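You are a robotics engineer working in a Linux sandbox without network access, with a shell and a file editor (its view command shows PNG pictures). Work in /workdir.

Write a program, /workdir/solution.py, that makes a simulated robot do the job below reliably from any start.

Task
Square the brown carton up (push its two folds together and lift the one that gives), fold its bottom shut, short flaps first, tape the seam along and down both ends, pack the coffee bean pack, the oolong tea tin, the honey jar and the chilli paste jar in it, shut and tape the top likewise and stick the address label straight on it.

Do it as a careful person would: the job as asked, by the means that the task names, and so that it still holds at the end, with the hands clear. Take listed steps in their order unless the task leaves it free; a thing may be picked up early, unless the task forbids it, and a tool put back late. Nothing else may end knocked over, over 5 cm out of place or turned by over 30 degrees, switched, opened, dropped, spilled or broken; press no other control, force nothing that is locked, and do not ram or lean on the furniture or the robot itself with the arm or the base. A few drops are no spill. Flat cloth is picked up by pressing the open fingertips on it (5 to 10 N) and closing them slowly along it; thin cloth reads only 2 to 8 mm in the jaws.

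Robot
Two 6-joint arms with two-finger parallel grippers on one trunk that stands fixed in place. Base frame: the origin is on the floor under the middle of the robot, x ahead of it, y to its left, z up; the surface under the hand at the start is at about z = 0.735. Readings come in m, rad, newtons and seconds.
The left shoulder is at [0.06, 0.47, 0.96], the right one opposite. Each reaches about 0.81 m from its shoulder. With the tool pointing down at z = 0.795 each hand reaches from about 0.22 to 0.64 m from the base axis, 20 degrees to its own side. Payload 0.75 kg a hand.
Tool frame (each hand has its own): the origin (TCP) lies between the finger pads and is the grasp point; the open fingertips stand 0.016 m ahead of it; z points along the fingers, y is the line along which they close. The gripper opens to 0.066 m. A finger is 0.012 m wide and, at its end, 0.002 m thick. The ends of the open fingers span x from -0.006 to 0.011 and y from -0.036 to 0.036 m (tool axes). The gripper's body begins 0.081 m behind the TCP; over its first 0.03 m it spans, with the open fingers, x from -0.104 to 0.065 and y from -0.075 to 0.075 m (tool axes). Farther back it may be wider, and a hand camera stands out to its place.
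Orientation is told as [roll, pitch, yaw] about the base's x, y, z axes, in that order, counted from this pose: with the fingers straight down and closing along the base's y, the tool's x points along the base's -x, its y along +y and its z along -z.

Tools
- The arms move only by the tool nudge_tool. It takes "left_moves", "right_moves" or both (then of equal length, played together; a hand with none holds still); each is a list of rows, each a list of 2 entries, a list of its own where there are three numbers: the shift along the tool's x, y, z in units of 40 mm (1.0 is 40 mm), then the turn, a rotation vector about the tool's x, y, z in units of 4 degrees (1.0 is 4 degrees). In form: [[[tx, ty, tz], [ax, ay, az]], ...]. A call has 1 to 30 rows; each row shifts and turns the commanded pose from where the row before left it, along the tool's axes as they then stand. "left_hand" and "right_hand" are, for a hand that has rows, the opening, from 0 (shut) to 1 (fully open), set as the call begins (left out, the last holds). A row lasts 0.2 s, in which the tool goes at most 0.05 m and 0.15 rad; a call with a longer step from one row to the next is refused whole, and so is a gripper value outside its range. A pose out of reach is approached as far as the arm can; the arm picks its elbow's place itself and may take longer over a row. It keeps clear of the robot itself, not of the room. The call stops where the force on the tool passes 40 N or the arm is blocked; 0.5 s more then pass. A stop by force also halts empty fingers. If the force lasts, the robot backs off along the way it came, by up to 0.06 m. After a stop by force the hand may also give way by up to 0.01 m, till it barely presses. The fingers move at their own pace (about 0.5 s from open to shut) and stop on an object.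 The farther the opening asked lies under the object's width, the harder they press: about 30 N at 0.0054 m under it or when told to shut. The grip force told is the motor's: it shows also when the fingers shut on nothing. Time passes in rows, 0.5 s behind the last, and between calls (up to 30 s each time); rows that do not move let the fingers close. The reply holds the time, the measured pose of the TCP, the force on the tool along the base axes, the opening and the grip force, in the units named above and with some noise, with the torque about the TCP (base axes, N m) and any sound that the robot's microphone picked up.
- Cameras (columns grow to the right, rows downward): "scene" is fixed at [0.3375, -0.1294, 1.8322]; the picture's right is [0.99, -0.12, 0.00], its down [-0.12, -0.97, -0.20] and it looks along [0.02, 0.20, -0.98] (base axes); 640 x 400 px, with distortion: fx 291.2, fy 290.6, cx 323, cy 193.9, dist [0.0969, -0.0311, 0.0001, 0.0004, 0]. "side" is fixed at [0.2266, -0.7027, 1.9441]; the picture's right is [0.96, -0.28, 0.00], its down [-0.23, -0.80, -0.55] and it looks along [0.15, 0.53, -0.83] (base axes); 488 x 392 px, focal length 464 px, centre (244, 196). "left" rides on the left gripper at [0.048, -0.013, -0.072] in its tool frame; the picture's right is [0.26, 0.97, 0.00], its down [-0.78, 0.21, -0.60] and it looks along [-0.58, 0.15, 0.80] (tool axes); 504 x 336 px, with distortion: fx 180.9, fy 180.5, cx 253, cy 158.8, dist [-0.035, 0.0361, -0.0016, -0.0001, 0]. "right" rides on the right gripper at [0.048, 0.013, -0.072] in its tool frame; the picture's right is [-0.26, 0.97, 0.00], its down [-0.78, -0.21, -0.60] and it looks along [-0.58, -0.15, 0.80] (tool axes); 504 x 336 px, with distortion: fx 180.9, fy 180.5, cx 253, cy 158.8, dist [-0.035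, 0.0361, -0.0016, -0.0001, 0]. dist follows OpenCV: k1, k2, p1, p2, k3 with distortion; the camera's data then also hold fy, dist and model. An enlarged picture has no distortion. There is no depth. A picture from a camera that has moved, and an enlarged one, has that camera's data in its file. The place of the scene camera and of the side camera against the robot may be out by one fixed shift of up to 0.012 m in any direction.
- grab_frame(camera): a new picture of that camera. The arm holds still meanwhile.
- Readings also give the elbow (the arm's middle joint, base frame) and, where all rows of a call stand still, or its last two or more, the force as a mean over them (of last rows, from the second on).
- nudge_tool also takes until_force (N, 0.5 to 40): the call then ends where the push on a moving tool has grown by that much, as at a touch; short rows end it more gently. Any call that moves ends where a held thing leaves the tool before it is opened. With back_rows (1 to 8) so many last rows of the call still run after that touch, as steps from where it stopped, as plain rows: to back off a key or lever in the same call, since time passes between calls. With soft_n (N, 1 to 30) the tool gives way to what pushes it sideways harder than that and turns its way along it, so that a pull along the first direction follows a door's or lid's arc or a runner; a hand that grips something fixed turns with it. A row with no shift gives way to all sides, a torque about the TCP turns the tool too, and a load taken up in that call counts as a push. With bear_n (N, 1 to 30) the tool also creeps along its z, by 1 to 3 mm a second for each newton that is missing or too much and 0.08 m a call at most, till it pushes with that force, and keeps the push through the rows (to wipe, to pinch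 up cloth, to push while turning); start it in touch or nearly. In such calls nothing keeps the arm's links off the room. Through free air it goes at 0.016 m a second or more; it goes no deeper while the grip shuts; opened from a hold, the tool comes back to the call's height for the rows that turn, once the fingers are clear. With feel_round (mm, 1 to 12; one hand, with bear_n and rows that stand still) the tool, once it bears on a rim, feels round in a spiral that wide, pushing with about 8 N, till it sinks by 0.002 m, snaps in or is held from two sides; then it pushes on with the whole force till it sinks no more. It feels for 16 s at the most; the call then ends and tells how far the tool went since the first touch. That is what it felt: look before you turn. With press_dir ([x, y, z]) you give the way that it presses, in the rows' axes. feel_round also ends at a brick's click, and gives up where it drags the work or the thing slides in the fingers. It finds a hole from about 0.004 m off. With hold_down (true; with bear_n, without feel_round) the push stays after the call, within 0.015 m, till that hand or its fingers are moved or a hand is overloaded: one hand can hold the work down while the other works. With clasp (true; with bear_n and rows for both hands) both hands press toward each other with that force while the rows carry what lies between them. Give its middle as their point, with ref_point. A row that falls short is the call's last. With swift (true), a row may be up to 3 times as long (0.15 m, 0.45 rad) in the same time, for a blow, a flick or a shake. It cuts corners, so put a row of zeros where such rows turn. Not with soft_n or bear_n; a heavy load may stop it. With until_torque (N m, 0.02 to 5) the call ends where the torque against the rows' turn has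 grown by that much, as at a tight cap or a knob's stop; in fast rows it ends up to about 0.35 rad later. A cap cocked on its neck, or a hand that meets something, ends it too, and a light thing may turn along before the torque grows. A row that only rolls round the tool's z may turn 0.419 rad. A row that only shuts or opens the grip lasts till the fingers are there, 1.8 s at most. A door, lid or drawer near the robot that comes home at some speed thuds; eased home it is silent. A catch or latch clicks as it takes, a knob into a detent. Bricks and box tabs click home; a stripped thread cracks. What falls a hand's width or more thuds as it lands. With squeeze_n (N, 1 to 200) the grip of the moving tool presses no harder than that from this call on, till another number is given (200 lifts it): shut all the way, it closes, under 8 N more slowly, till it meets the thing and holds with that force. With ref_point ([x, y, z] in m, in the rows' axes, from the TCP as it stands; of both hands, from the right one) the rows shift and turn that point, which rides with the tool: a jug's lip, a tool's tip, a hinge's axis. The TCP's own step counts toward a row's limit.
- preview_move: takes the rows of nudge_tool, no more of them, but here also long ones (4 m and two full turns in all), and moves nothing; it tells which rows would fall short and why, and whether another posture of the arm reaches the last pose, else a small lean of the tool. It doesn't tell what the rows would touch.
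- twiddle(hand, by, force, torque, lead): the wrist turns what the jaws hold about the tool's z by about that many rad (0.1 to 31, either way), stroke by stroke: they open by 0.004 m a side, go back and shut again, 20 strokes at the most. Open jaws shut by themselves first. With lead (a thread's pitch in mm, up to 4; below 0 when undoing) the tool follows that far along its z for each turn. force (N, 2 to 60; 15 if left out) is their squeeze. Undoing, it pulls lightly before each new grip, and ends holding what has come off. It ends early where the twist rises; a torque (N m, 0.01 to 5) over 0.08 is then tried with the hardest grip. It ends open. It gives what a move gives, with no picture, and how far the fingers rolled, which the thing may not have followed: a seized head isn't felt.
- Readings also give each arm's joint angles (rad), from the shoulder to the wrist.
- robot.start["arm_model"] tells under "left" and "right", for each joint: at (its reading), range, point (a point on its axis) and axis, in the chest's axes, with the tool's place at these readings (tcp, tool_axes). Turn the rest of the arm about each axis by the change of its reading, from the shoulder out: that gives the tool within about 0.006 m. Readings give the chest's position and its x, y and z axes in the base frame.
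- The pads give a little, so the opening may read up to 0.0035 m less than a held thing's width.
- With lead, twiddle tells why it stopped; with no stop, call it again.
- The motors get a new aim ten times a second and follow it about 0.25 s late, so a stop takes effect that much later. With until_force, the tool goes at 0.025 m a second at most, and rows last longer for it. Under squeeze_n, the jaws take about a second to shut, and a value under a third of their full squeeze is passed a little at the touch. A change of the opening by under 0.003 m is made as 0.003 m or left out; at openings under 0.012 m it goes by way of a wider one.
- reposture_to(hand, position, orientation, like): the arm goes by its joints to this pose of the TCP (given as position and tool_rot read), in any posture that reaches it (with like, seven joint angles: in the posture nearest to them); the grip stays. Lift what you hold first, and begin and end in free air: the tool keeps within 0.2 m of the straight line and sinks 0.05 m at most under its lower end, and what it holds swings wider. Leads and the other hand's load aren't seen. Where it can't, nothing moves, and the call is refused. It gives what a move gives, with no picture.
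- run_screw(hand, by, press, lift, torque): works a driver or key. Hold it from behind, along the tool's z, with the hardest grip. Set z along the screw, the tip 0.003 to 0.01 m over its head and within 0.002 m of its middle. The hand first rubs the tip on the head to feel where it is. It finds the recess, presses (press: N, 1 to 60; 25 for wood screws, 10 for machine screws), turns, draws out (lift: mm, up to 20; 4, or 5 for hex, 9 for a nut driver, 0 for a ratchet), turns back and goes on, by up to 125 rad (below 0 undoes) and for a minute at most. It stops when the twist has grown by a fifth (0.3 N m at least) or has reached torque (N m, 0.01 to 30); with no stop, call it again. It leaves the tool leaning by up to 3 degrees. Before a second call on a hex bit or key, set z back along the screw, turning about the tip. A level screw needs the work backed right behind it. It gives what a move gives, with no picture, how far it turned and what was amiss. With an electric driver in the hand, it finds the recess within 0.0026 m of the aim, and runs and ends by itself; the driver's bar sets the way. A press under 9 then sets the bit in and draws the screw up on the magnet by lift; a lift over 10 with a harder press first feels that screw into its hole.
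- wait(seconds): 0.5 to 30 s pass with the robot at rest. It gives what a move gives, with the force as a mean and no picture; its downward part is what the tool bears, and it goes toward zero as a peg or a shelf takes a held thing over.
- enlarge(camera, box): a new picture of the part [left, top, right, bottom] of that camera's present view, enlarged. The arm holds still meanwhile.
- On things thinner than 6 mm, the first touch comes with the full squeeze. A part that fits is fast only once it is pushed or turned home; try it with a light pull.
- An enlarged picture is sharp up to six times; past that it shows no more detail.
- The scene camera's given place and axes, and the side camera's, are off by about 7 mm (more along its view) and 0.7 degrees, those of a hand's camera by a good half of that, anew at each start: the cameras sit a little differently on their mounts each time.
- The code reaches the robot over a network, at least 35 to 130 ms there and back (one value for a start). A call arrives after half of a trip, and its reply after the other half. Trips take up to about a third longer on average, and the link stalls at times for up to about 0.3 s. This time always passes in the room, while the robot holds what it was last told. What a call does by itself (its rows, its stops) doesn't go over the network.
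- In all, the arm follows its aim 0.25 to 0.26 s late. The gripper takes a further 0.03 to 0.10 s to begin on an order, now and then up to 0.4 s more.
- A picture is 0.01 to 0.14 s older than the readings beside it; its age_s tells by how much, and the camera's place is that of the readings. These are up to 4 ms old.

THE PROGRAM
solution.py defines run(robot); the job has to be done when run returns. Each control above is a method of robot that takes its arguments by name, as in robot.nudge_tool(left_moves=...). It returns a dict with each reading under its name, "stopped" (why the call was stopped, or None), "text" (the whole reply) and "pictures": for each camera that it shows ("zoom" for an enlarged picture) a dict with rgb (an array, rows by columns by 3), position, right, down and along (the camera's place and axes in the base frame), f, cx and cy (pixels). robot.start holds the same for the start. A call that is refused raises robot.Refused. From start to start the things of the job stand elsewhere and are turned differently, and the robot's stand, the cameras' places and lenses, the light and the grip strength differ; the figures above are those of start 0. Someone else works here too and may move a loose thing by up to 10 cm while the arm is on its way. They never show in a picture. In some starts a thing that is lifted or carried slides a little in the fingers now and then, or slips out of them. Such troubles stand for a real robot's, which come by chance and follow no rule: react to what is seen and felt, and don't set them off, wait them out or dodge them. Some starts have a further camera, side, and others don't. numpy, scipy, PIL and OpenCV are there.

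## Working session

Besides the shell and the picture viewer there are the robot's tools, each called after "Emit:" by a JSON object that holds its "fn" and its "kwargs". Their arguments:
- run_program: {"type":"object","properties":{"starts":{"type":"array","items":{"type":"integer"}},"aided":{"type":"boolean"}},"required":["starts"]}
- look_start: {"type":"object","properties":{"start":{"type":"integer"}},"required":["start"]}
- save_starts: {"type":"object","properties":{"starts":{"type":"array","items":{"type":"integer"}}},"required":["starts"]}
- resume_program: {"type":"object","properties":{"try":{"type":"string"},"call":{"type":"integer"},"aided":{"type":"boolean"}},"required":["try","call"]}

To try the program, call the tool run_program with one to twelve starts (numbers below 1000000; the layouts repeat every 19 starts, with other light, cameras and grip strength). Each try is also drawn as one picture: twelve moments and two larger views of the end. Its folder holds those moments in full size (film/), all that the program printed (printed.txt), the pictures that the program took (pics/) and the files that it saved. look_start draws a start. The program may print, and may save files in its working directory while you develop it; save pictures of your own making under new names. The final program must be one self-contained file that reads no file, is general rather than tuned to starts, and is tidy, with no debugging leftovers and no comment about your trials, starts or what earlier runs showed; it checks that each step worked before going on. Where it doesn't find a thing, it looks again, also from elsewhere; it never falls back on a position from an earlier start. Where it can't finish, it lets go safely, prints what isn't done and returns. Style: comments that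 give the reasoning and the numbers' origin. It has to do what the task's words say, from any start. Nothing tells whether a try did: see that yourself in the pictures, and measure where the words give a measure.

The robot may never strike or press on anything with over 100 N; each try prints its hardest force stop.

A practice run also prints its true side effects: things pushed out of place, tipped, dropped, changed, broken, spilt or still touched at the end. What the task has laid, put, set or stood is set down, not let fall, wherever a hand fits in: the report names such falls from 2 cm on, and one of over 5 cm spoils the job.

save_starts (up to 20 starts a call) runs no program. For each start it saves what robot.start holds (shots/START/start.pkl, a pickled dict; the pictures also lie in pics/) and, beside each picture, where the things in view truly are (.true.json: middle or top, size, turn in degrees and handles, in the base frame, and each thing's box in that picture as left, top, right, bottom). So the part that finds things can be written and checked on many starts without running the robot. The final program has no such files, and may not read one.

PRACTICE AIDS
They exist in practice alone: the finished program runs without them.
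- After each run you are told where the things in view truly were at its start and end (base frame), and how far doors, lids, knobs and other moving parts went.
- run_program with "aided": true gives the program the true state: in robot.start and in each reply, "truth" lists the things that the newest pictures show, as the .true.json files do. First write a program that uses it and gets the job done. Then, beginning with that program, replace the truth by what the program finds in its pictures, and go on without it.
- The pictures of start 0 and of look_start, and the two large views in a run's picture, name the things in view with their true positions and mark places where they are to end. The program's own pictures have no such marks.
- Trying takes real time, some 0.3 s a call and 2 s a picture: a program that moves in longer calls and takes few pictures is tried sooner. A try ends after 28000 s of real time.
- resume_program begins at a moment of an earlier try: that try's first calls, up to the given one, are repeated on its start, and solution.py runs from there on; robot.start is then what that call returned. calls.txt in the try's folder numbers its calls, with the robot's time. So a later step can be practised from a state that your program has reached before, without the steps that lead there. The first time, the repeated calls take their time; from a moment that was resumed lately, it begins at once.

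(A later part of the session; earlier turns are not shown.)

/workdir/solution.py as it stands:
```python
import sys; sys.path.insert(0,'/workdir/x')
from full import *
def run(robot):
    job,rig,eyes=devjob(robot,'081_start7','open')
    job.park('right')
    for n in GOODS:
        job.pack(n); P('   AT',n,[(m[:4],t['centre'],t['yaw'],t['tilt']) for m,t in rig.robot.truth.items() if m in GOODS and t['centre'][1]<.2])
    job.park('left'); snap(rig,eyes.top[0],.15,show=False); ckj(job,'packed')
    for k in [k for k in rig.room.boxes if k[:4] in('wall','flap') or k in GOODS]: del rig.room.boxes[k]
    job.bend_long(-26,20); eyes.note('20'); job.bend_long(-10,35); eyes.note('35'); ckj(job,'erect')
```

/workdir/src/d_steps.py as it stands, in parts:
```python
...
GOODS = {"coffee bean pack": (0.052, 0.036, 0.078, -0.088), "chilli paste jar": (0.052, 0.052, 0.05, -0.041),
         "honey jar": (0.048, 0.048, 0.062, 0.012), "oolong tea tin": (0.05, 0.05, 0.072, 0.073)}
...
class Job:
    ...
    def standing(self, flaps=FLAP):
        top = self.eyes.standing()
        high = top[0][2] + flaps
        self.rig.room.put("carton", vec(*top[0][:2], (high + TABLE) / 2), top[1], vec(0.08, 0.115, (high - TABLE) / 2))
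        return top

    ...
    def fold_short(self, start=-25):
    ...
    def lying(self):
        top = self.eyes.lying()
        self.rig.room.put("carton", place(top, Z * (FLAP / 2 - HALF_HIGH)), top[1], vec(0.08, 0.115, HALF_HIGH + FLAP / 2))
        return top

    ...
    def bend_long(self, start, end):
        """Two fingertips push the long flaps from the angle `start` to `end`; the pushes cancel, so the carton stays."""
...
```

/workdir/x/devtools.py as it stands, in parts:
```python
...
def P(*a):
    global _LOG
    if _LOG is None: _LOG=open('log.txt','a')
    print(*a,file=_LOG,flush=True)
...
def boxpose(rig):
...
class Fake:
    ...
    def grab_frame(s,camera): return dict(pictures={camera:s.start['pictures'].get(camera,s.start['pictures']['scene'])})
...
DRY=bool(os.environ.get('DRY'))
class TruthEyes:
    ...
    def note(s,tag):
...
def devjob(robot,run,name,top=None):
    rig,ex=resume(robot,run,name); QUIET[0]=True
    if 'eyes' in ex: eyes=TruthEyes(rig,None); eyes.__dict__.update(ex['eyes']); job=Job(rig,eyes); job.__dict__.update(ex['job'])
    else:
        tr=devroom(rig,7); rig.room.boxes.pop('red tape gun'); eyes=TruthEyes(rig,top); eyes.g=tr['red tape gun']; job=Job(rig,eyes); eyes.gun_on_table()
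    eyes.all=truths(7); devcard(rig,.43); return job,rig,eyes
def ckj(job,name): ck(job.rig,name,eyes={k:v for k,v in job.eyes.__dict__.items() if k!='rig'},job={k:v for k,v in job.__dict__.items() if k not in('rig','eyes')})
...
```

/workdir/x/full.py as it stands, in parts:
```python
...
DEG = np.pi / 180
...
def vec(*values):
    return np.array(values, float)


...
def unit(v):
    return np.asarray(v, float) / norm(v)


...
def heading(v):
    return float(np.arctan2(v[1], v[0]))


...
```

```bash
cd /workdir; cat src/d_steps.py
```

```text
# --------------------------------------------------------------------- steps

POINT = vec(0, 0, TIP)
LONG, WIDE, HALF_HIGH, CARD, FLAP = 0.1118, 0.0768, 0.051, 0.0035, 0.076
SIDE = {"left": 1, "right": -1}
ROLLS = ((1, 1), (-1, -1), (1, -1), (-1, 1))
ROLLER, ROLLER_RADIUS = vec(0.1055, -0.0612, 0), 0.012
GUN_GRASP = vec(-0.073, -0.026, 0.004), rot_z(np.pi) @ DOWN
GUN_BALLS = np.array([[0.027 * np.cos(a), 0.027 * np.sin(a), 0, 0.027] for a in np.arange(8) * np.pi / 4]
                     + [[u, -0.026, 0, 0.022] for u in (-0.11, -0.145, -0.175)]
                     + [[0.07, -0.035, 0, 0.025], [0.1, -0.055, 0, 0.022]])
GOODS = {"coffee bean pack": (0.052, 0.036, 0.078, -0.088), "chilli paste jar": (0.052, 0.052, 0.05, -0.041),
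         "honey jar": (0.048, 0.048, 0.062, 0.012), "oolong tea tin": (0.05, 0.05, 0.072, 0.073)}


def aimed(head, dip, roll):
    return axes_zx(rot_z(head * DEG) @ rot_y(dip * DEG) @ X, roll * Z)


def tip_at(frame, axes, at):
    return compose(frame, posed(axes, POINT, at))


def hinge(out):
    return out * vec(WIDE, LONG, 0) - Z * 0.005 * abs(out[1])


def on_flap(out, angle, r, off=0.005):
    c, s = np.cos(angle * DEG), np.sin(angle * DEG)
    return hinge(out) + (Z * c - out * s) * r + (Z * s + out * c) * off


def with_flap(out, angle, pose):
    turn = rot(np.cross(out, Z) * angle * DEG)
    return hinge(out) + turn @ (pose[0] - hinge(out)), turn @ pose[1]


def drawn_back(pose, distance):
    return shifted(pose, -pose[1][:, 2] * distance)


def flap_push(top, out, head, along, roll, angles, steepest=50):
    return [tip_at(top, aimed(head, np.clip(28 + a / 4, 28, steepest), roll),
                   on_flap(out, a, 0.06 - 0.008 * np.clip(a / 90, 0, 1)) + along) for a in angles]


class Job:
    def __init__(self, rig, eyes):
        self.rig, self.eyes = rig, eyes

    def standing(self, flaps=FLAP):
        top = self.eyes.standing()
        high = top[0][2] + flaps
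        self.rig.room.put("carton", vec(*top[0][:2], (high + TABLE) / 2), top[1], vec(0.08, 0.115, (high - TABLE) / 2))
        return top

    def begin(self, options, routes_of, what, opening, skip=("carton",)):
        option, routes = self.rig.enter(options, routes_of, what, skip, opening)
        self.rig.settle(*routes, rounds=3)
        return option, routes

    def play(self, routes, first, last=None, **how):
        return self.rig.move({hand: route[first:last] for hand, route in routes.items()}, **how)

    def fold_short(self, start=-25):
        top = self.standing()

        def routes_of(rolls):
            return {hand: flap_push(top, Y * side, -90 * side, 0, roll, (start, 0, 30, 60, 90, 105, 70, 25), 45)
                    for (hand, side), roll in zip(SIDE.items(), rolls)}

        _, routes = self.begin(ROLLS, routes_of, "fold the short flaps", 0)
        self.play(routes, 1, 6, step=0.01)
        self.eyes.note("short")  # DEV
        self.play(routes, 6, step=0.015)

    def fold_long(self):
        rig, top = self.rig, self.standing()

        def fork(angle, roll):
            return posed(aimed(90, 45, roll), POINT, on_flap(-Y, angle, 0.035, 0.006) + X * WIDE)

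        def routes_of(rolls):
            left = [tip_at(top, aimed(-90, 45, rolls[0]), on_flap(Y, a, 0.05, 0.006) - X * 0.03) for a in (-10, 36, 66, 93)]
            right = [shifted(fork(-10, rolls[1]), -Y * 0.03)] + [fork(a, rolls[1]) for a in (30, 60, 87)]
            return {"left": left, "right": [compose(top, p) for p in right + [with_flap(X, 40, right[-1])]]}

        rolls, routes = self.begin(ROLLS, routes_of, "take the far flap", 0.025)
        rig.grip({"left": 0}, rows=1)
        self.play(routes, 1, 4, step=0.008)
        rig.settle(*HANDS, rounds=2)
        self.eyes.note("forked")  # DEV
        rig.grip({"right": 0})

        def turned(*angles):
            return [compose(top, with_flap(X, a, fork(87, rolls[1]))) for a in angles]

        rig.move({"right": turned(10, 20, 30, 41)}, step=0.005, turn=0.06)
        self.eyes.note("forty")  # DEV
        rig.move({"left": shifted(rig.goal("left"), top[1] @ vec(-0.01, 0.08, 0.05))}, step=0.015)
        self.eyes.note("left off")  # DEV

        def near(option):
            return {"left": flap_push(top, -X, option[0], -Y * 0.055, option[1], (-25, 0, 25, 50, 70, 90))}

        _, routes = self.begin([(head, roll) for head in (-50, -60, -40) for roll in (-1, 1)], near, "fold the near flap", 0,
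                               ("carton", "right"))
        self.play(routes, 1, 4, step=0.008)
        self.eyes.note("near 50")  # DEV
        self.play(routes, 4, step=0.008)
        rig.move({"left": shifted(rig.goal("left"), -Z * 0.02)}, step=0.008)
        self.eyes.note("near shut")  # DEV
        rig.move({"right": turned(25, 10)}, step=0.008)
        rig.grip({"right": 0.022}, rows=2)
        rig.move({"right": drawn_back(rig.goal("right"), 0.09)}, step=0.012)
        self.eyes.note("right out")  # DEV

        def far(option):
            return {"right": flap_push(top, X, option[0], -Y * 0.088, option[1], (-22, 0, 25, 50, 70, 90, 100))}

        _, pushed = self.begin([(head, roll) for head in (110, 100, 90, 80) for roll in (-1, 1)], far, "fold the far flap", 0,
                               ("carton", "left"))
        self.play(pushed, 1, step=0.008)
        self.eyes.note("far shut")  # DEV
        rig.move({"left": routes["left"][:2:-1], "right": pushed["right"][5:2:-1]}, step=0.012)
        rig.move({hand: shifted(rig.goal(hand), Z * 0.05 + Y * side * 0.05) for hand, side in SIDE.items()})

    def hold(self):
        top = self.standing(0.05)

        def routes_of(option):
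            on = tip_at(top, aimed(-90, *option), vec(0, 0.072, CARD))
            return {"left": [shifted(on, Z * 0.075), shifted(on, -Z * 0.018)]}

        _, routes = self.begin([(dip, roll) for dip in (55, 48) for roll in (1, -1)], routes_of, "hold the flaps", MAX_OPENING)
        self.play(routes, 1, step=0.008)

    def take_gun(self):
        rig = self.rig
        self.gun_place = self.eyes.gun_on_table()
        at = compose(self.gun_place, GUN_GRASP)
        self.begin([0], lambda _: {"right": [shifted(at, Z * 0.07), at]}, "take the gun", 0.045, ("gun",))
        rig.move({"right": at}, step=0.012)
        rig.settle("right")
        rig.grip({"right": 0}, rows=5)
        rig.move({"right": [shifted(at, Z * 0.04), shifted(at, Z * 0.16)]}, step=0.015)
        del rig.room.boxes["gun"]
        self.feel_gun()

    def feel_gun(self):
        self.grasp = self.eyes.gun_in_hand()
        self.rig.arms["right"].load = balls_at(invert(self.grasp), GUN_BALLS)

    def return_gun(self):
        rig = self.rig
        droop = np.arctan2(self.grasp[1][0, 2], -self.grasp[1][2, 2])
        nose = vec(ROLLER[0] + ROLLER_RADIUS, 0, -0.029)

        def down(angle):
            at = nose + rot_y(angle) @ (self.grasp[0] * vec(1, 1, 0) + Z * GUN_GRASP[0][2] - nose)
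            return compose(self.gun_place, (at, GUN_GRASP[1]))

        self.begin([0], lambda _: {"right": [shifted(down(droop), Z * 0.04)] * 2}, "put the gun back", None, ())
        rig.move({"right": [down(droop * t) for t in (1, 0.75, 0.5, 0.25, 0.05)]}, step=0.01)
        rig.move({"right": shifted(down(0), -Z * 0.002)}, step=0.004)
        self.eyes.note("gun down")  # DEV
        rig.grip({"right": 0.045})
        rig.arms["right"].load = NO_BALLS
        rig.move({"right": shifted(rig.goal("right"), Z * 0.1)})
        self.eyes.gun_on_table()

    def strip(self):
        rig, top = self.rig, self.standing(CARD)
        wall = -(LONG + CARD / 2 + ROLLER_RADIUS)

        def gun(s, z, lean):
            u = -Z * np.cos(lean * DEG) - Y * np.sin(lean * DEG)
            return compose(top, compose(posed(np.c_[u, np.cross(u, X), -X], ROLLER, vec(0, s, z + CARD)), self.grasp))

        def up_the_wall(lean):
            return {"right": [gun(wall - 0.025, -0.035, lean), gun(wall + 0.014, -0.035, lean), gun(wall, 0.03, lean)]}

        def along_the_top(lean):
            return {"right": [gun(-0.104, 0.03, lean), gun(-0.104, 0, lean), gun(0.025, 0, lean - 5)]}

        lean, _ = self.begin((-56, -50, -62), up_the_wall, "tape the wall", None, ("carton", "table", "left"))
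        self.feel_gun()
        rig.move({"right": gun(wall - 0.01, -0.035, lean)}, step=0.012)
        rig.settle("right", rounds=2)
        rig.move({"right": gun(wall + 0.014, -0.035, lean)}, step=0.005)
        self.eyes.note("on wall")  # DEV
        rig.move({"right": gun(wall + 0.014, 0.003, lean)}, step=0.005)
        rig.move({"right": [gun(wall - 0.006, 0.0, lean), gun(wall - 0.004, 0.03, lean)]}, step=0.01)
        lean, _, tracks = rig.choose((-5, 5, -15), along_the_top, "tape the top", ("carton", "left"))
        rig.swing("right", tracks["right"][0], place(invert(self.grasp), ROLLER))
        self.feel_gun()
        rig.move({"right": gun(-0.104, 0.022, lean)})
        rig.settle("right", rounds=2)
        self.eyes.note("over top")  # DEV
        rig.move({"right": gun(-0.104, ROLLER_RADIUS - 0.018, lean)}, step=0.005)
        rig.move({"right": gun(0.025, ROLLER_RADIUS - 0.018, lean - 5)}, step=0.006)
        self.eyes.note("rolled")  # DEV
        rig.move({"right": [gun(0.01, 0.04, lean - 5), gun(-0.1, 0.1, lean - 5)]}, step=0.012)
        self.feel_gun()
        rig.move({"left": shifted(rig.goal("left"), Z * 0.09 + Y * 0.03)}, step=0.015)

    def turn(self, top, pair, angle, shift=vec(0, 0, 0)):
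        """One stroke: two fingertips on opposite walls turn the carton by `angle`."""
        rig = self.rig
        half = pair @ vec(WIDE, LONG, 0) + CARD / 2
        offset = np.cross(Z, pair) * np.sign(angle) * (0.06 if pair[0] else 0.045)
        sense = np.sign((rot_z(angle / 2) @ top[1] @ (pair * half + offset))[1])

        def tips(t, gap, up, dip, rolls):
            axes = rot_z(angle * t) @ top[1]
            reach = half + gap + 0.005 + 0.007 * abs((axes @ pair)[0])
            return {hand: posed(aimed(-90 * side, dip, roll), POINT,
                                top[0] + shift * t + axes @ (pair * reach + offset) * side * sense + Z * up)
                    for (hand, side), roll in zip(SIDE.items(), rolls)}

        def routes_of(option):
            stops = [(0, 0.012, 0.04), (0, 0.012, -0.018)] + [(t, 0, -0.018) for t in np.linspace(0, 1, 9)]
            poses = [tips(*stop, *option) for stop in stops + [(1, 0.012, -0.018), (1, 0.015, 0.04)]]
            return {hand: [p[hand] for p in poses] for hand in HANDS}

        _, routes = self.begin([(dip, rolls) for dip in (55, 45, 36) for rolls in ROLLS], routes_of, "turn the carton", 0)
        self.play(routes, 1, 3, step=0.015)
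        self.play(routes, 3, step=0.012)

    def lying(self):
        top = self.eyes.lying()
        self.rig.room.put("carton", place(top, Z * (FLAP / 2 - HALF_HIGH)), top[1], vec(0.08, 0.115, HALF_HIGH + FLAP / 2))
        return top

    def lay_down(self, at):
        """Takes the carton, which stands on its top flaps, by its end walls and lays it down, those flaps to the robot."""
        rig, top = self.rig, self.standing(CARD)
        pivot = vec(-0.058, 0, -0.026)
        edge = vec(WIDE + CARD / 2, 0, -2 * HALF_HIGH - FLAP)
        start, end = place(top, edge) * vec(1, 1, 0), vec(at[0] - HALF_HIGH - FLAP, at[1], 0)

        def hands(angle, gap, up, roll):
            t = min(angle / 55, 1)
            axes = rot_z(heading(top[1][:, 0]) * (1 - t))
            middle = start + (end - start) * t + Z * (TABLE + up) + axes @ rot_y(angle * DEG) @ (pivot - edge)
            return {hand: tip_at((middle, axes), axes_zx(-Y * side - Z * np.tan(6 * DEG), rot_y((angle + roll) * DEG) @ X),
                                 Y * side * (LONG + CARD / 2 + 0.001 + gap)) for hand, side in SIDE.items()}

        def routes_of(roll):
            stops = [(0, 0.025, 0.03), (0, 0.008, 0), (0, -0.009, 0)] + [(a, -0.009, 0.006) for a in (5, 15, 25, 35, 45, 55)]
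            stops += [(a, -0.009, 0.002) for a in (65, 75, 85)] + [(90, -0.009, -0.002), (90, 0.012, 0), (90, 0.02, 0.08)]
            return {hand: [hands(*stop, roll)[hand] for stop in stops] for hand in HANDS}

        _, routes = self.begin((0, 30, 45, -30), routes_of, "lay the carton down", 0)
        self.play(routes, 1, 2, step=0.015)
        rig.settle(*HANDS, rounds=2)
        self.play(routes, 2, 3, step=0.005)
        self.play(routes, 3, 9, step=0.008, turn=0.06)
        self.eyes.note("55")  # DEV
        self.play(routes, 9, 13, step=0.008, turn=0.06)
        self.eyes.note("90")  # DEV
        self.play(routes, 13)

    def pinches(self, top, lean, across, rolls, back=0.0, angle=0):
        """Both hands at the short flaps; the fingers lean toward -x of the carton and the flaps are turned by angle."""
        z = -Z * np.cos(lean * DEG) - X * np.sin(lean * DEG)
        return {hand: compose(top, with_flap(Y * side, angle, (vec(across, side * LONG, 0.046) - z * back, axes_zy(z, roll * Y))))
                for (hand, side), roll in zip(SIDE.items(), rolls)}

    def stand_up(self, height, x):
        """Pinches the short flaps of the lying carton and stands it up, those flaps on top at `height`."""
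        rig, top = self.rig, self.lying()

        def carried(t, end, clear=0.018):
            c, s = np.cos(t * np.pi / 2), np.sin(t * np.pi / 2)
            at, axes = between(top, end, t)
            return vec(*at[:2], TABLE + (WIDE + CARD / 2) * c + (height - TABLE) * s + clear), axes

        def routes_of(option):
            lean, short, rolls = option
            end = vec(x - short, top[0][1], height), rot_z(heading(top[1][:, 1]) - np.pi / 2)
            stops = [(top, 0.06), (top, 0)] + [(carried(t, end), 0) for t in np.linspace(0, 1, 9)]
            poses = [self.pinches(box, lean, 0.022, rolls, back) for box, back in stops + [(shifted(end, -Z * 0.001), 0)]]
            poses += [self.pinches(end, 0, 0, rolls, back) for back in (0.02, 0.055)]
            return {hand: [p[hand] for p in poses] for hand in HANDS}

        options = [(lean, short, rolls) for short in (0, 0.02, 0.04, 0.06) for lean in (27, 35, 20, 43) for rolls in ROLLS[:2]]
        _, routes = self.begin(options, routes_of, "stand the carton up", 0.035)
        self.play(routes, 1, 2, step=0.012)
        rig.settle(*HANDS)
        rig.grip({hand: 0 for hand in HANDS})
        self.eyes.note("pinched")  # DEV
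        self.play(routes, 2, 11, step=0.015, turn=0.07)
        self.eyes.note("air")  # DEV
        self.play(routes, 11, 12, step=0.004)
        rig.grip({hand: 0.025 for hand in HANDS})
        self.play(routes, 12, step=0.015)

    def carry(self, to, splay=0):
        """Carries the open carton by its short flaps to the pose `to`, and bends them outward if asked."""
        rig, top = self.rig, self.standing()

        def routes_of(option):
            lean, rolls = option
            stops = [(top, 0.055, 0), (top, 0, 0), (shifted(top, Z * 0.012), 0, 0), (shifted(to, Z * 0.012), 0, 0), (to, 0, 0)]
            stops += [(to, 0, splay * t) for t in (0.25, 0.5, 0.75, 1, 0.75, 0.55)] + [(to, 0.06, splay * 0.55)]
            poses = [self.pinches(box, lean, 0, rolls, back, angle) for box, back, angle in stops]
            return {hand: [p[hand] for p in poses] for hand in HANDS}

        _, routes = self.begin([(lean, rolls) for lean in (-20, -30, -10, -40) for rolls in ROLLS[:2]], routes_of, "carry the carton", 0.03)
        self.play(routes, 1, 2, step=0.012)
        rig.settle(*HANDS, rounds=2)
        rig.grip({hand: 0 for hand in HANDS})
        self.play(routes, 2, 4, step=0.012)
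        self.play(routes, 4, 9, step=0.006, turn=0.07)
        self.eyes.note("splayed")  # DEV
        self.play(routes, 9, 11, step=0.008)
        rig.grip({hand: 0.025 for hand in HANDS})
        self.play(routes, 11, step=0.015)

    def bend_long(self, start, end):
        """Two fingertips push the long flaps from the angle `start` to `end`; the pushes cancel, so the carton stays."""
        top, sense = self.standing(), np.sign(start - end)

        def routes_of(option):
            dip, rolls = option
            arc = [(a, 0.06) for a in np.r_[start + 18 * sense, np.linspace(start, end, 5), np.linspace(end, start, 4)[1:3]]]
            return {hand: [shifted(tip_at(top, aimed(-90 * side, dip, roll), on_flap(X * side, a, r, -0.007 * sense) + Y * side * 0.004), Z * up)
                           for (a, r), up in zip([arc[0]] + arc + [arc[-1]], [0.045] + [0] * len(arc) + [0.06])]
                    for (hand, side), roll in zip(SIDE.items(), rolls)}

        _, routes = self.begin([(dip, rolls) for dip in (50, 42) for rolls in ROLLS], routes_of, "bend the long flaps", 0)
        self.play(routes, 1, 7, step=0.008)
        self.eyes.note("bent")  # DEV
        self.play(routes, 7, step=0.012)

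    def park(self, *hands):
        rig = self.rig
        for hand in hands:
            side = SIDE[hand]
            rig.enter((0, 0.8, -0.8), lambda yaw: {hand: [(vec(0.24, 0.62 * side, 1.13), rot_z(yaw * side) @ DOWN)] * 2}, "park")

    def opened(self):
        """Enters the open carton into the room as its walls and splayed flaps."""
        room, top = self.rig.room, self.eyes.standing()
        room.boxes.pop("carton", None)
        for i, out in enumerate((X, -X, Y, -Y)):
            along = Y * LONG if out[0] else X * WIDE
            half = along + np.abs(out) * CARD / 2
            room.put(f"wall {i}", *compose(top, (hinge(out) - Z * HALF_HIGH, np.eye(3))), half + Z * HALF_HIGH)
            room.put(f"flap {i}", *compose(top, with_flap(out, -26 if out[0] else -32, (hinge(out) + Z * FLAP / 2, np.eye(3)))),
                     half + Z * FLAP / 2)
        return top

    def pack(self, name):
        rig, top = self.rig, self.opened()
        item = self.eyes.good(name)
        width, length, height = GOODS[name][:3]
        slot = GOODS[name][3]
        floor = TABLE + 0.008 - top[0][2]
        grasp = vec(0, 0, height - 0.017)
        slide = 0.0 if slot > 0.05 else 0.011

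        def routes_of(option):
            tilt, roll, yaw = option

            def tool(frame, at, least=-90):
                axes = axes_zx(rot_x(-max(tilt, least) * DEG) @ -Z, roll * Y)
                return compose(frame, posed(axes, vec(0, 0, TIP - 0.004), at + grasp))

            here = item[0], item[1] @ rot_z(yaw * DEG)
            over = min(slot + 0.08, 0.05)
            way = [tool(here, Z * up) for up in (0.05, 0, 0.095)]
            way += [tool((0.6 * here[0] * (X + Y) + 0.4 * top[0] * (X + Y) + Z * top[0][2], between(here, top, 0.5)[1]), Z * 0.085)]
            way += [tool(top, vec(0, over + 0.07, 0.085), 15), tool(top, vec(0, over, 0.08), 20), tool(top, vec(0, slot + slide, -0.01), 0)]
            way += [tool(top, vec(0, t, floor + up)) for t, up in (
                (slot + slide, 0.045), (slot + slide, 0.004), (slot, 0.003), (slot, -0.001), (slot, 0.03))]
            return {"left": way + [tool(top, vec(0, over, 0.03), 15)]}

        yaws = range(0, 360, 30) if width == length else (0, 180)
        options = [(tilt, roll, yaw) for tilt in (10, 20, 0, 30, -12) for roll in (1, -1) for yaw in yaws]
        _, routes = self.begin(options, routes_of, "pack the " + name, width + 0.012, (name, "right"))
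        if DRY and hasattr(self, 'only'): return  # DEV
        self.play(routes, 1, 2, step=0.012)
        rig.settle("left", rounds=2)
        rig.grip({"left": 0}, rows=5, squeeze_n=15)
        self.play(routes, 2, 3, step=0.015)
        self.eyes.note("lifted")  # DEV
        self.play(routes, 3, 7, step=0.018)
        rig.settle("left", rounds=3)
        self.play(routes, 7, 10, step=0.008)
        rig.settle("left", rounds=1)
        self.play(routes, 10, 11, step=0.002)
        self.eyes.note("down")  # DEV
        rig.grip({"left": width + 0.008}, squeeze_n=200)
        self.play(routes, 11, step=0.012)
        rig.room.put(name, place(top, vec(0, slot, floor + height / 2)), top[1], vec(width, length, height) / 2)
```

```bash
cd /workdir; cat x/devtools.py; cat e1.py; cat build.py; cat L; cat dry
```

```text
# appended after the sources in dev builds
import pickle,json,os,time,sys
np.set_printoptions(precision=4,suppress=True,linewidth=190)
_LOG=None
QUIET=[False]
def P(*a):
    global _LOG
    if _LOG is None: _LOG=open('log.txt','a')
    print(*a,file=_LOG,flush=True)
def log_move(rig,hands):
    r=rig.reading
    extra=[l for l in r['text'].split('\n') if not l.startswith(('time','left_','right_','chest','left joints','right joints','stops so far')) and l]
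    if QUIET[0] and not extra: return
    for h in hands:
        (p,R),(gp,gR)=rig.pose(h),rig.goal(h)
        P(f"#{rig.robot.n} t={r['time']} {h[0]} {np.round(gp,3)} e{np.round((p-gp)*1000).astype(int)} r{np.round(rotvec(R@gR.T)/DEG,1)} F{rig.force(h)} w{r[h+'_width']} {r[h+'_finger_force']} q{np.round(rig.joints(h),2)}")
    if extra: P('   !!',extra)
FRAME=[.6,.0105,-.002]
def mine(t):
    t=dict(t); R=rot_z(FRAME[0]*DEG); f=lambda p:[round(float(v),4) for v in R@vec(*p)+vec(FRAME[1],FRAME[2],0)]
    for k in('centre','pivot','top'):
        if k in t: t[k]=f(t[k])
    if 'handles' in t: t['handles']=[f(p) for p in t['handles']]
    if 'yaw' in t: t['yaw']=round(t['yaw']+FRAME[0],1)
    return t
class Counted:
    def __init__(s,robot,n=0): s._r=robot; s.n=n; s.start=robot.start; s.Refused=robot.Refused; s.truth={}; s._t(robot.start)
    def _t(s,r):
        if r.get('truth'): s.truth={t['name'].replace('brown carton ',''):mine(t) for t in r['truth']}
    def __getattr__(s,k):
        f=getattr(s._r,k)
        def g(**kw):
            r=f(**kw); s.n+=1; s._t(r); return r
        return g
def ck(rig,name,**extra):
    rb=rig.robot; rig.robot=None
    pickle.dump((rig,rb.n,extra),open(f'ck_{name}.pkl','wb')); rig.robot=rb; P('CK',name,rb.n)
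def resume(robot,run,name):
    rig,n,extra=pickle.load(open(f'/workdir/runs/{run}/ck_{name}.pkl','rb'))
    rig.robot=Counted(robot,n); Fake.rig=rig; return rig,extra
_shot=[0]
def snap(rig,P0=None,half=.2,cam='scene',name='',show=True):
    if not hasattr(rig,'cam0'): rig.cam0={}
    if cam not in HANDS and cam not in rig.cam0:
        v=rig.robot.start['pictures'].get(cam) or rig.robot.grab_frame(camera=cam)['pictures'][cam]
        rig.cam0[cam]={a:(b if a!='rgb' else b.shape) for a,b in v.items()}
    if cam in HANDS: z=rig.robot.grab_frame(camera=cam)['pictures'][cam]
    else:
        p=rig.cam0[cam]; d=P0-p['position']; H,W=p['rgb'][:2]
        u,v=p['cx']+p['f']*(d@p['right'])/(d@p['along']),p['cy']+p['f']*(d@p['down'])/(d@p['along']); r=half*p['f']/(d@p['along']); rw=r*W/H
        z=rig.robot.enlarge(camera=cam,box=[int(max(0,u-rw)),int(max(0,v-r)),int(min(W,u+rw)),int(min(H,v+r))])['pictures']['zoom']
    f=f's{_shot[0]:02d}_{name}'; _shot[0]+=1
    cv2.imwrite(f+'.png',z['rgb'][:,:,::-1]); json.dump({k:(v.tolist() if hasattr(v,'tolist') else v) for k,v in z.items() if k!='rgb'},open(f+'.json','w'))
    if show: angles(rig,f)
    return z
def angles(rig,tag=''):
    T=rig.robot.truth
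    P('   ANG',tag,' '.join(f"{''.join(w[0] for w in n.split())}={t['now']:.0f}" for n,t in sorted(T.items()) if 'now' in t),[(t['centre'],t['yaw'],t['tilt']) for n,t in T.items() if n in('brown carton','red tape gun')])
def wall(rig):
    T=rig.robot.truth
    for n in ('left wall','right wall'):
        if n in T: return T[n]['now']
    return 180-T['back wall']['now'] if 'back wall' in T else None
def boxpose(rig):
    "true centre and axes (a along seam to the right wall, c front->back wall, b toward top flaps) from visible parts"
    T=rig.robot.truth
    loc={'brown carton':(0,0,-.0768),'back wall':(0,0,.0768),'left wall':(-.1118,0,0),'right wall':(.1118,0,0)}
    for e,s in(('bottom',-1),('top',1)):
        for n,p in(('front',(0,s*.051,-.0768)),('back',(0,s*.051,.0768)),('left',(-.1118,s*.046,0)),('right',(.1118,s*.046,0))): loc[f'{n} {e} flap']=p
    A=np.array([loc[n] for n in loc if n in T]);B=np.array([T[n]['pivot' if 'flap' in n else 'centre'] for n in loc if n in T])
    if len(A)<3: return None
    R=Rotation.align_vectors(B-B.mean(0),A-A.mean(0))[0].as_matrix()
    return B.mean(0)-R@A.mean(0),R
def pb(rig,tag=''):
    b=boxpose(rig)
    if b: P('   BOX',tag,np.round(b[0],4),'a',np.round(b[1][:,0],3),'b',np.round(b[1][:,1],3))
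def devrig(robot,start):
    rig=Rig(Counted(robot)); x=pickle.load(open(f'/workdir/x/off{start}.pkl','rb'))
    rig.arms['left'].offset,rig.arms['left'].mount,rig.arms['right'].offset,rig.arms['right'].mount=x[6:12],x[12:18],x[18:24],x[24:30]
    rig.scene_error=x[:6]
    return rig
class Fake:
    "kinematic stand-in for dry runs of experiments"
    Refused=type('Refused',(Exception,),{})
    def __init__(s,start):
        s.start=pickle.load(open(f'/workdir/shots/{start}/start.pkl','rb')); tr={}
        import glob
        for f in glob.glob(f'/workdir/shots/{start}/pics/*.true.json'):
            d=json.load(open(f))
            for t in (d if isinstance(d,list) else d.get('things',d)): tr[t['name']]=t
        s.start['truth']=list(tr.values()); s.r=dict(s.start); s.r['text']=''; s.r['stopped']=None; s.rig=None; s.rows=0
    def _go(s,**kw):
        r=dict(s.r)
        for h in HANDS: r[h+'_joint angles']=np.insert(Fake.rig.arms[h].goal,2,0); r[h+'_position']=forward(h,Fake.rig.arms[h].goal)[0]
        s.rows+=max(len(kw.get('left_moves',[])),len(kw.get('right_moves',[])))
        for k in ('left_moves','right_moves'):
            for a,b in kw.get(k,[]):
                if norm(a)*.04>.05 or norm(b)*4*DEG>.15: print('ROW TOO LONG',k,a,b)
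        return r
    nudge_tool=reposture_to=wait=_go
    def grab_frame(s,camera): return dict(pictures={camera:s.start['pictures'].get(camera,s.start['pictures']['scene'])})
    def enlarge(s,camera,box): return dict(pictures={'zoom':s.start['pictures']['scene']})
_init=Rig.__init__
def _init2(s,*a): _init(s,*a); Fake.rig=s
Rig.__init__=_init2
_track=Arm.track
def _track2(s,poses,start):
    out=_track(s,poses,start)
    if out is None and os.environ.get('DRY') and sys._getframe(1).f_code.co_name=='move':
        for i,p in enumerate(poses):
            q=s.solve(p,start)
            if q is None or slack(q)<.04 or np.abs(q-start).max()>.7: print('TRACK FAIL',s.hand,i,len(poses),p[0],'z',p[1][:,2],'q',q,'from',start); break
            start=q
    return out
Arm.track=_track2
def log_choice(what,best): P('   CHOICE',what,round(best[0],2),best[1] and best[1][0])
def devcard(rig,fx): R=rot_y(27*DEG); rig.room.put('card',vec(fx+.2,.1,TABLE)+R@vec(.05,0,.15),R,vec(.05,.4,.15))
def devroom(rig,start):
    "room from the true start state"
    tr=truths(start)
    tr.update({n:t for n,t in rig.robot.truth.items() if 'size' in t})
    rig.room=Room()
    for n,t in tr.items():
        if 'size' in t and 'centre' in t and 'carton' not in n and 'address' not in n: rig.room.put(n,vec(*t['centre']),rot_z(t['yaw']*DEG),vec(*t['size'])/2)
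    devcard(rig,tr['label feeder']['centre'][0])
    for a in rig.arms.values():
        if not hasattr(a,'load'): a.load=NO_BALLS
    return tr
ROL=vec(.1055,-.0612,0)
def gunpose(rig,grasp,hand='right'):
    "grasp (tool in gun frame) refitted from the truth"
    g=rig.robot.truth.get('red tape gun')
    if not g or os.environ.get('DRY'): return grasp
    tool=rig.pose(hand)
    def mk(x): return grasp[0]+vec(x[0],0,x[1]),rot_y(x[2])@grasp[1]@rot(vec(x[3],0,x[4]))
    def res(x):
        G=compose(tool,invert(mk(x)))
        return np.r_[place(G,vec(-.036,-.0095,0))-g['centre'],place(G,vec(-.128,-.026,0))-g['handles'][0],x[:2]*.2,x[3:]*.01]
    f=least_squares(res,np.zeros(5)); out=mk(f.x); z=out[1][:,2]
    P('   GUN phi',round(np.arctan2(z[0],-z[2])/DEG,1),'at',out[0],'wobble',np.round(f.x[3:]/DEG,1),'res',np.round(f.fun[:6]*1000),'tilt',g['tilt'])
    return out
class Taper:
    "dev helper for tape experiments"
    def __init__(s,rig,ex): s.rig=rig; s.top=ex['top']; s.t=ex['t']; s.n=np.cross(Z,s.t); s.grasp=ex['grasp']; s.G=ex.get('G')
    def gp(s,x,z,lean,y=0):
        u=-Z*np.cos(lean*DEG)-s.t*np.sin(lean*DEG)
        return compose(posed(np.c_[u,np.cross(s.n,u),s.n],ROL,s.top+s.t*x+Z*z+s.n*y),s.grasp)
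    def show(s,tag,refit=False):
        rig=s.rig; angles(rig,tag); g=gunpose(rig,s.grasp); d=place(compose(rig.pose('right'),invert(g)),ROL)-s.top
        if refit: z=g[1][:,2]; s.grasp=(g[0],rot_y(-np.arctan2(z[0],-z[2]))@(DOWN if g[1][0,0]<0 else rot_z(np.pi)@DOWN))
        s.d=np.array([d@s.t,d@s.n,d[2]])
        P('      roller',np.round(np.array([d@s.t,d@s.n,d[2]])*1000),rig.force('left'),rig.force('right'),[np.round((rig.pose(h)[0]-rig.goal(h)[0])*1000) for h in HANDS])
    def ck(s,name): ck(s.rig,name,top=s.top,t=s.t,grasp=s.grasp,G=s.G)
def peek(rig,hand,target,dirs,dist=(.16,.2,.25),skip=()):
    "puts the hand camera so that it looks at target from one of dirs"
    al=unit(vec(-.58,.15*(1 if hand=='left' else -1),.8)); cam=vec(.048,-.013*(1 if hand=='left' else -1),-.072)
    def pose(o):
        d,D,roll,tilt=o; d=unit(d); R=axes_zx(-d,Z)@rot_z(roll*DEG)@rot_y(tilt*DEG)
        return {hand:[posed(R,cam,target+d*D)]*2}
    rig.enter([(d,D,roll,tilt) for d in dirs for D in dist for tilt in (36,50,65,20) for roll in (180,0,90,-90,135,-135,45,-45)],pose,'peek',skip=skip)
    return snap(rig,cam=hand,show=False)
DRY=bool(os.environ.get('DRY'))
class TruthEyes:
    "stand-in for vision, from the truth"
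    def __init__(s,rig,top): s.rig=rig; s.top=top; s.grasp=GUN_GRASP; s.cam='side'; s.gun=None; s.half=.22
    def look(s,half=None): snap(s.rig,s.top[0]-Z*.03,half or s.half,s.cam,show=False)
    def standing(s):
        if not DRY:
            s.rig.robot.grab_frame(camera='scene'); B=boxpose(s.rig); t=B[1][:,0]*vec(1,1,0); t=unit(t)*np.sign(t@s.top[1][:,1])
            s.top=(B[0]+Z*.051,np.c_[np.cross(t,Z),t,Z])
        P('   TOP',s.top[0],round(heading(s.top[1][:,0])/DEG,1)); return s.top
    def lying(s):
        if not DRY:
            s.rig.robot.grab_frame(camera='scene'); B=boxpose(s.rig); t=B[1][:,0]*vec(1,1,0); t=unit(t)*np.sign(t[1]); z=np.cross(Z,t)
            s.top=(B[0]+z*.051,np.c_[Z,t,z])
        P('   LYING',s.top[0],round(heading(s.top[1][:,1])/DEG-90,1)); return s.top
    def good(s,name):
        if not DRY: s.rig.robot.grab_frame(camera='scene')
        t=s.rig.robot.truth.get(name) or s.all[name]; return vec(*t['centre'][:2],t['centre'][2]-t['size'][2]/2),rot_z(t['yaw']*DEG)
    def expect(s,top): s.top=top
    def gun_on_table(s):
        if not DRY or s.gun is None:
            s.rig.robot.grab_frame(camera='scene'); g=s.g=s.rig.robot.truth.get('red tape gun',s.g); R=rot_z(g['yaw']*DEG); s.gun=(vec(*g['centre'])-R@vec(-.036,-.0095,0),R); P('   GUNAT',g['centre'],g['yaw'],g['tilt'])
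        s.rig.room.put('gun',place(s.gun,vec(-.036,-.0095,0)),s.gun[1],vec(.155,.063,.029)); s.grasp=GUN_GRASP; return s.gun
    def gun_in_hand(s):
        if DRY: s.grasp=(GUN_GRASP[0],rot_y(-22*DEG)@GUN_GRASP[1]); return s.grasp
        s.rig.robot.grab_frame(camera='right'); s.grasp=gunpose(s.rig,s.grasp); return s.grasp
    def note(s,tag):
        rig=s.rig
        if DRY: return
        s.look(); T=rig.robot.truth; B=boxpose(rig)
        t=f"   > {tag}: "+' '.join(f"{''.join(w[0] for w in n.split())}={t['now']:.0f}" for n,t in sorted(T.items()) if 'now' in t and abs(t['now'])>3 and abs(t['now']-90)>1.5 and n not in('right wall','back wall'))
        if B: t+=f" box {np.round(B[0],3)} {heading(B[1][:,0])/DEG:.0f} tilt {np.arccos(min(1,abs(B[1][2,1])))/DEG:.0f}"
        if len(rig.arms['right'].load) and 'red tape gun' in T:
            d=s.top[1].T@(place(compose(rig.pose('right'),invert(gunpose(rig,s.grasp))),ROL)-s.top[0]); t+=f" roller {np.round((d-Z*CARD)*1000)}"
        P(t,*[np.round((rig.pose(h)[0]-rig.goal(h)[0])*1000) for h in HANDS],[rig.width(h) for h in HANDS])
def devjob(robot,run,name,top=None):
    rig,ex=resume(robot,run,name); QUIET[0]=True
    if 'eyes' in ex: eyes=TruthEyes(rig,None); eyes.__dict__.update(ex['eyes']); job=Job(rig,eyes); job.__dict__.update(ex['job'])
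    else:
        tr=devroom(rig,7); rig.room.boxes.pop('red tape gun'); eyes=TruthEyes(rig,top); eyes.g=tr['red tape gun']; job=Job(rig,eyes); eyes.gun_on_table()
    eyes.all=truths(7); devcard(rig,.43); return job,rig,eyes
def ckj(job,name): ck(job.rig,name,eyes={k:v for k,v in job.eyes.__dict__.items() if k!='rig'},job={k:v for k,v in job.__dict__.items() if k not in('rig','eyes')})
_merit=Rig.merit
def _merit2(s,hand,route,skip=(),opening=None):
    m,tr=_merit(s,hand,route,skip,opening)
    if os.environ.get('WHY') and m<1:
        if tr is None:
            bad=[i for i,p in enumerate(route) if not postures(hand,p)]; P('     why',hand,'no track; unreachable',bad,[round(max(map(slack,postures(hand,p)),default=-9),2) for p in route])
        else:
            B=np.array([s.arms[hand].balls(q,s.width(hand) if opening is None else opening) for q in tr]); g={n:round(float(s.room.gaps(B,[k for k in s.room.boxes if k!=n]).min()),3) for n in s.room.boxes if n not in skip}
            P('     why',hand,round(m,2),'slack',round(min(map(slack,tr)),2),np.round(min(tr,key=slack),2),{n:v for n,v in g.items() if v<.015})
    return m,tr
Rig.merit=_merit2

def truths(start):
    import glob
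    tr={}
    for f in glob.glob(f'/workdir/shots/{start%19}/pics/*.true.json')+glob.glob(f'/workdir/shots/{start%19+19}/pics/*.true.json'):
        d=json.load(open(f))
        for t in (d if isinstance(d,list) else d.get('things',d)): tr[t['name']]=t
    if os.path.exists(f'/workdir/x/truth{start%19}.json'): tr.update(json.load(open(f'/workdir/x/truth{start%19}.json')))
    if 'brown carton' not in tr:
        tr['brown carton']=dict(centre=[.42,.1,.737],yaw=-90,size=[.22,.101,.004])
    c=tr['brown carton']['centre']
    if 'red tape gun' not in tr: tr['red tape gun']=dict(centre=[.44,c[1]-.327,.764],yaw=0,size=[.307,.125,.058])
    if 'label feeder' not in tr:
        l=tr['address label']['centre'] if 'address label' in tr else [tr['red tape gun']['centre'][0]-.026,c[1]-.49]
        tr['label feeder']=dict(centre=[l[0]+.026,l[1],.772],yaw=-90,size=[.12,.118,.075])
    return {n:mine(t) for n,t in tr.items()}
def run(robot):
    job,rig,eyes=devjob(robot,'081_start7','open')
    job.park('right')
    for n in GOODS:
        job.pack(n); P('   AT',n,[(m[:4],t['centre'],t['yaw'],t['tilt']) for m,t in rig.robot.truth.items() if m in GOODS and t['centre'][1]<.2])
    job.park('left'); snap(rig,eyes.top[0],.15,show=False); ckj(job,'packed')
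    for k in [k for k in rig.room.boxes if k[:4] in('wall','flap') or k in GOODS]: del rig.room.boxes[k]
    job.bend_long(-26,20); eyes.note('20'); job.bend_long(-10,35); eyes.note('35'); ckj(job,'erect')
#!/usr/bin/env python3
"""build.py            -> final solution.py (no DEV lines)
   build.py exp.py     -> x/full.py (sources+devtools) and solution.py = experiment importing it"""
import sys,glob,re
src=''.join(open(f).read() for f in sorted(glob.glob('/workdir/src/*.py')))
open('/workdir/x/full.py','w').write(src+'\n'+open('/workdir/x/devtools.py').read())
if len(sys.argv)>1:
    if sys.argv[1]!='-': open('/workdir/solution.py','w').write("import sys; sys.path.insert(0,'/workdir/x')\nfrom full import *\n"+open(sys.argv[1]).read())
else:
    open('/workdir/solution.py','w').write(''.join(l for l in src.splitlines(True) if not l.rstrip().endswith('# DEV')))
#!/bin/bash
# L [cols] [width] : show log of the newest run and montage its snaps to v/m.png
d=${D:-$(ls -d /workdir/runs/* | tail -1)}; echo $d; grep -E "${G:-.}" $d/log.txt | tail -${N:-60} | cut -c1-${C:-210}; tail -4 $d/printed.txt | cut -c1-300
rm -f /workdir/v/m.png; ls $d/s[0-9]*.png >/dev/null 2>&1 && python3 /workdir/mont.py /workdir/v/m.png ${1:-3} ${2:-480} $d/s[0-9]*.png
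#!/bin/bash
# dry START : kinematic dry run of solution.py
mkdir -p /tmp/dry; cd /tmp/dry; rm -f *; DRY=1 python3 -c "
import runpy,sys; sys.path.insert(0,'/workdir/x'); import full
f=full.Fake($1); runpy.run_path('/workdir/solution.py')['run'](f); print('dry ok, rows',f.rows)" 2>&1 | tail -${2:-4}
```

```bash
cd /workdir; python3 - <<'E'
s=open('x/devtools.py').read()
old=s[s.index("    def standing(s):"):s.index("    def lying(s):")]
new='''    def standing(s):
        if not DRY:
            T={}
            for cam in ('side','scene'):
                try: s.rig.robot.grab_frame(camera=cam); T.update(s.rig.robot.truth)
                except Exception: pass
            s.rig.robot.truth=T; B=boxpose(s.rig)
            if B:
                t=B[1][:,0]*vec(1,1,0); t=unit(t)*np.sign(t@s.top[1][:,1]); s.top=(B[0]+Z*.051,np.c_[np.cross(t,Z),t,Z])
            else: P('   (no box truth)',list(T))
        P('   TOP',s.top[0],round(heading(s.top[1][:,0])/DEG,1)); return s.top
'''
s=s.replace(old,new); open('x/devtools.py','w').write(s)
E
cat > e1.py <<'E'
def run(robot):
    job,rig,eyes=devjob(robot,'083_start7','packed')
    for k in [k for k in rig.room.boxes if k[:4] in('wall','flap') or k in GOODS]: del rig.room.boxes[k]
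    eyes.note('start')
    job.bend_long(-26,15); eyes.note('15'); job.bend_long(-10,30); eyes.note('30'); ckj(job,'erect')
    job.fold_short(-50); eyes.note('short rest'); ckj(job,'short')
E
sed -i 's/(start, 0, 30, 60, 90, 105, 70, 25)/(start, 0, 30, 60, 90, 97, 70, 25)/' src/d_steps.py
./build.py e1.py; ./dry 7; grep CHOICE /tmp/dry/log.txt
```

```text
dry ok, rows 163
   CHOICE bend the long flaps 1.0 (50, (1, 1))
   CHOICE bend the long flaps 1.0 (50, (1, 1))
   CHOICE fold the short flaps 1.0 (1, 1)
```

Emit:
{"fn": "resume_program", "kwargs": {"try": "083_start7", "call": 398, "aided": true}}

```text
start 7: the program ran to its end; ended at 672 s after 36 calls; force stops 0; side effects: pc carton left top is still touched; pc carton right top is still touched; picture: runs/084_start7/film.png
truly, at the start (base frame, m): brown carton middle [0.361, 0.13, 0.737], turned -91.0 degrees; coffee bean pack middle [0.369, 0.528, 0.779], turned -28.0 degrees; brown carton inside top [0.316, 0.131, 0.813], turned -91.0 degrees; oolong tea tin middle [0.449, 0.486, 0.776], turned -28.0 degrees; honey jar middle [0.327, 0.449, 0.771], turned -28.0 degrees; chilli paste jar middle [0.406, 0.406, 0.765], turned -28.0 degrees; address label middle [0.394, -0.356, 0.81], turned -90.0 degrees; label feeder middle [0.42, -0.356, 0.772], turned -90.0 degrees; red tape gun middle [0.419, -0.195, 0.764], turned 4.0 degrees; flat produce tray middle [0.388, 0.467, 0.742], turned -28.0 degrees; brown carton left bottom flap middle [0.276, 0.166, 0.743], turned to 0.0 degrees (shut 90.0, open 0.0); brown carton left wall middle [0.361, 0.165, 0.743], turned to 2.0 degrees (shut 90.0, open 0.0); brown carton front bottom flap middle [0.272, 0.131, 0.737], turned to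 0.0 degrees (shut 90.0, open 0.0)
truly, at the end (base frame, m): brown carton middle [0.335, 0.047, 0.787], turned 80.0 degrees; coffee bean pack middle [0.393, -0.057, 0.781], turned -11.0 degrees; brown carton inside top [0.41, 0.033, 0.743], turned 80.0 degrees; oolong tea tin middle [0.422, 0.103, 0.778], turned -10.0 degrees; honey jar middle [0.41, 0.044, 0.77], turned -40.0 degrees; chilli paste jar middle [0.4, -0.01, 0.767], turned -11.0 degrees; address label middle [0.394, -0.356, 0.81], turned -90.0 degrees; brown carton right top flap middle [0.43, 0.141, 0.872], turned to 2.3 degrees (shut 90.0, open 0.0); brown carton left top flap middle [0.39, -0.077, 0.872], turned to -0.1 degrees (shut 90.0, open 0.0); brown carton left wall middle [0.39, -0.077, 0.787], turned to 90.5 degrees (shut 90.0, open 0.0); brown carton right wall middle [0.43, 0.143, 0.787], turned to 90.5 degrees (shut 90.0, open 0.0); red tape gun middle [0.418, -0.19, 0.764], turned 6.0 degrees; brown carton back top flap middle [0.483, 0.019, 0.876], turned to 3.6 degrees (shut 90.0, open 0.0); brown carton left bottom flap middle [0.397, -0.04, 0.74], turned to 89.7 degrees (shut 90.0, open 0.0); brown carton right bottom flap middle [0.423, 0.105, 0.74], turned to 89.7 degrees (shut 90.0, open 0.0); brown carton back wall middle [0.485, 0.018, 0.787], turned to 89.5 degrees (shut 90.0, open 0.0)
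truly, parts that move: brown carton left bottom flap turns from 90 (shut) to 0 (open) degrees: 0 at the start, 0 to 89.8 on the way, 89.7 at the end; brown carton left wall turns from 90 (shut) to 0 (open) degrees: 2 at the start, 2 to 90.5 on the way, 90.5 at the end; brown carton front bottom flap turns from 90 (shut) to 0 (open) degrees: 0 at the start, 0 to 90.1 on the way, 90.1 at the end; brown carton front top flap turns from 90 (shut) to 0 (open) degrees: -25.7 at the start, -25.7 to 24.8 on the way, 3.6 at the end; brown carton back top flap turns from 90 (shut) to 0 (open) degrees: -26 at the start, -26 to 26.5 on the way, 3.6 at the end; brown carton right top flap turns from 90 (shut) to 0 (open) degrees: -32.3 at the start, -32.3 to 2.3 on the way, 2.3 at the end; brown carton left top flap turns from 90 (shut) to 0 (open) degrees: -32.5 at the start, -32.5 to 0.2 on the way, -0.1 at the end; brown carton back wall turns from 90 (shut) to 0 (open) degrees: 89.5 at the start, 89.5 to 89.5 on the way, 89.5 at the end
```

```bash
cd /workdir; ./L 3 480
```

```text
/workdir/runs/084_start7
   > start:  [ 2. -5.  0.] [ 3. -4.  1.] [0.0581, 0.0]
   (no box truth) ['brown carton', 'coffee bean pack', 'inside', 'oolong tea tin', 'honey jar', 'chilli paste jar', 'address label', 'flat produce tray']
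   TOP [0.4088 0.0147 0.8384] -3.9
   CHOICE bend the long flaps 1.0 (50, (1, 1))
   > bent: btf=14 ftf=13 ltf=-32 rtf=-32 box [0.409 0.015 0.787] 86 tilt 0 [1. 3. 3.] [-1.  4.  3.] [0.0, 0.0]
   > 15: ltf=-32 rtf=-32 box [0.409 0.015 0.787] 86 tilt 0 [ 1.  2. -1.] [ 0.  1. -1.] [0.0, 0.0]
   TOP [0.4089 0.0147 0.8384] -3.9
   CHOICE bend the long flaps 1.0 (50, (1, 1))
   > bent: btf=26 ftf=25 ltf=-32 rtf=-32 box [0.409 0.015 0.787] 86 tilt 0 [4. 2. 1.] [-4.  3.  1.] [0.0, 0.0]
   > 30: btf=4 ftf=4 ltf=-32 rtf=-32 box [0.409 0.015 0.787] 86 tilt 0 [-0.  1. -4.] [0. 1. 1.] [0.0, 0.0]
CK erect 422
   TOP [0.4088 0.0147 0.8384] -3.9
   CHOICE fold the short flaps 1.0 (1, 1)
#431 t=670.2 l [0.414 0.085 0.843] e[50 72 28] r[-2.1 -0.1  7.7] F[ 3.7 -0.3 -0.2] w0.0 17.5 q[0.41 0.49 1.76 1.14 0.85 1.27]
#431 t=670.2 r [ 0.404 -0.056  0.843] e[ 27 -48  20] r[ 1.6  0.5 -4.5] F[ 2.6 -0.3 -0.6] w0.0 19.3 q[0.58 0.48 1.82 1.16 0.7  1.31]
   !! ['stopped in row 15 (left hand): the arm was blocked (hand on something outside); the commanded pose is now the measured one']
   > short: btf=4 ftf=4 box [0.417 0.031 0.787] 82 tilt 0 [0. 0. 0.] [0. 0. 0.] [0.0, 0.0]
#433 t=672.2 l [0.416 0.12  0.897] e[ 58  39 -16] r[10.7 -2.5  9.2] F[ 2.4  0.3 -0.4] w0.0 17.8 q[0.41 0.47 1.74 1.07 0.81 1.33]
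#433 t=672.2 r [ 0.402 -0.09   0.897] e[ 29  -9 -34] r[-11.8   0.9  -4.2] F[-0.2 -1.6 -0.8] w0.0 20.1 q[0.6  0.48 1.8  1.05 0.68 1.41]
   !! ['stopped in row 7 (left hand): the arm was blocked (hand on something outside); the commanded pose is now the measured one']
   > short rest: btf=4 ftf=4 box [0.42  0.035 0.787] 80 tilt 0 [0. 0. 0.] [0. 0. 0.] [0.0, 0.0]
CK short 434
```

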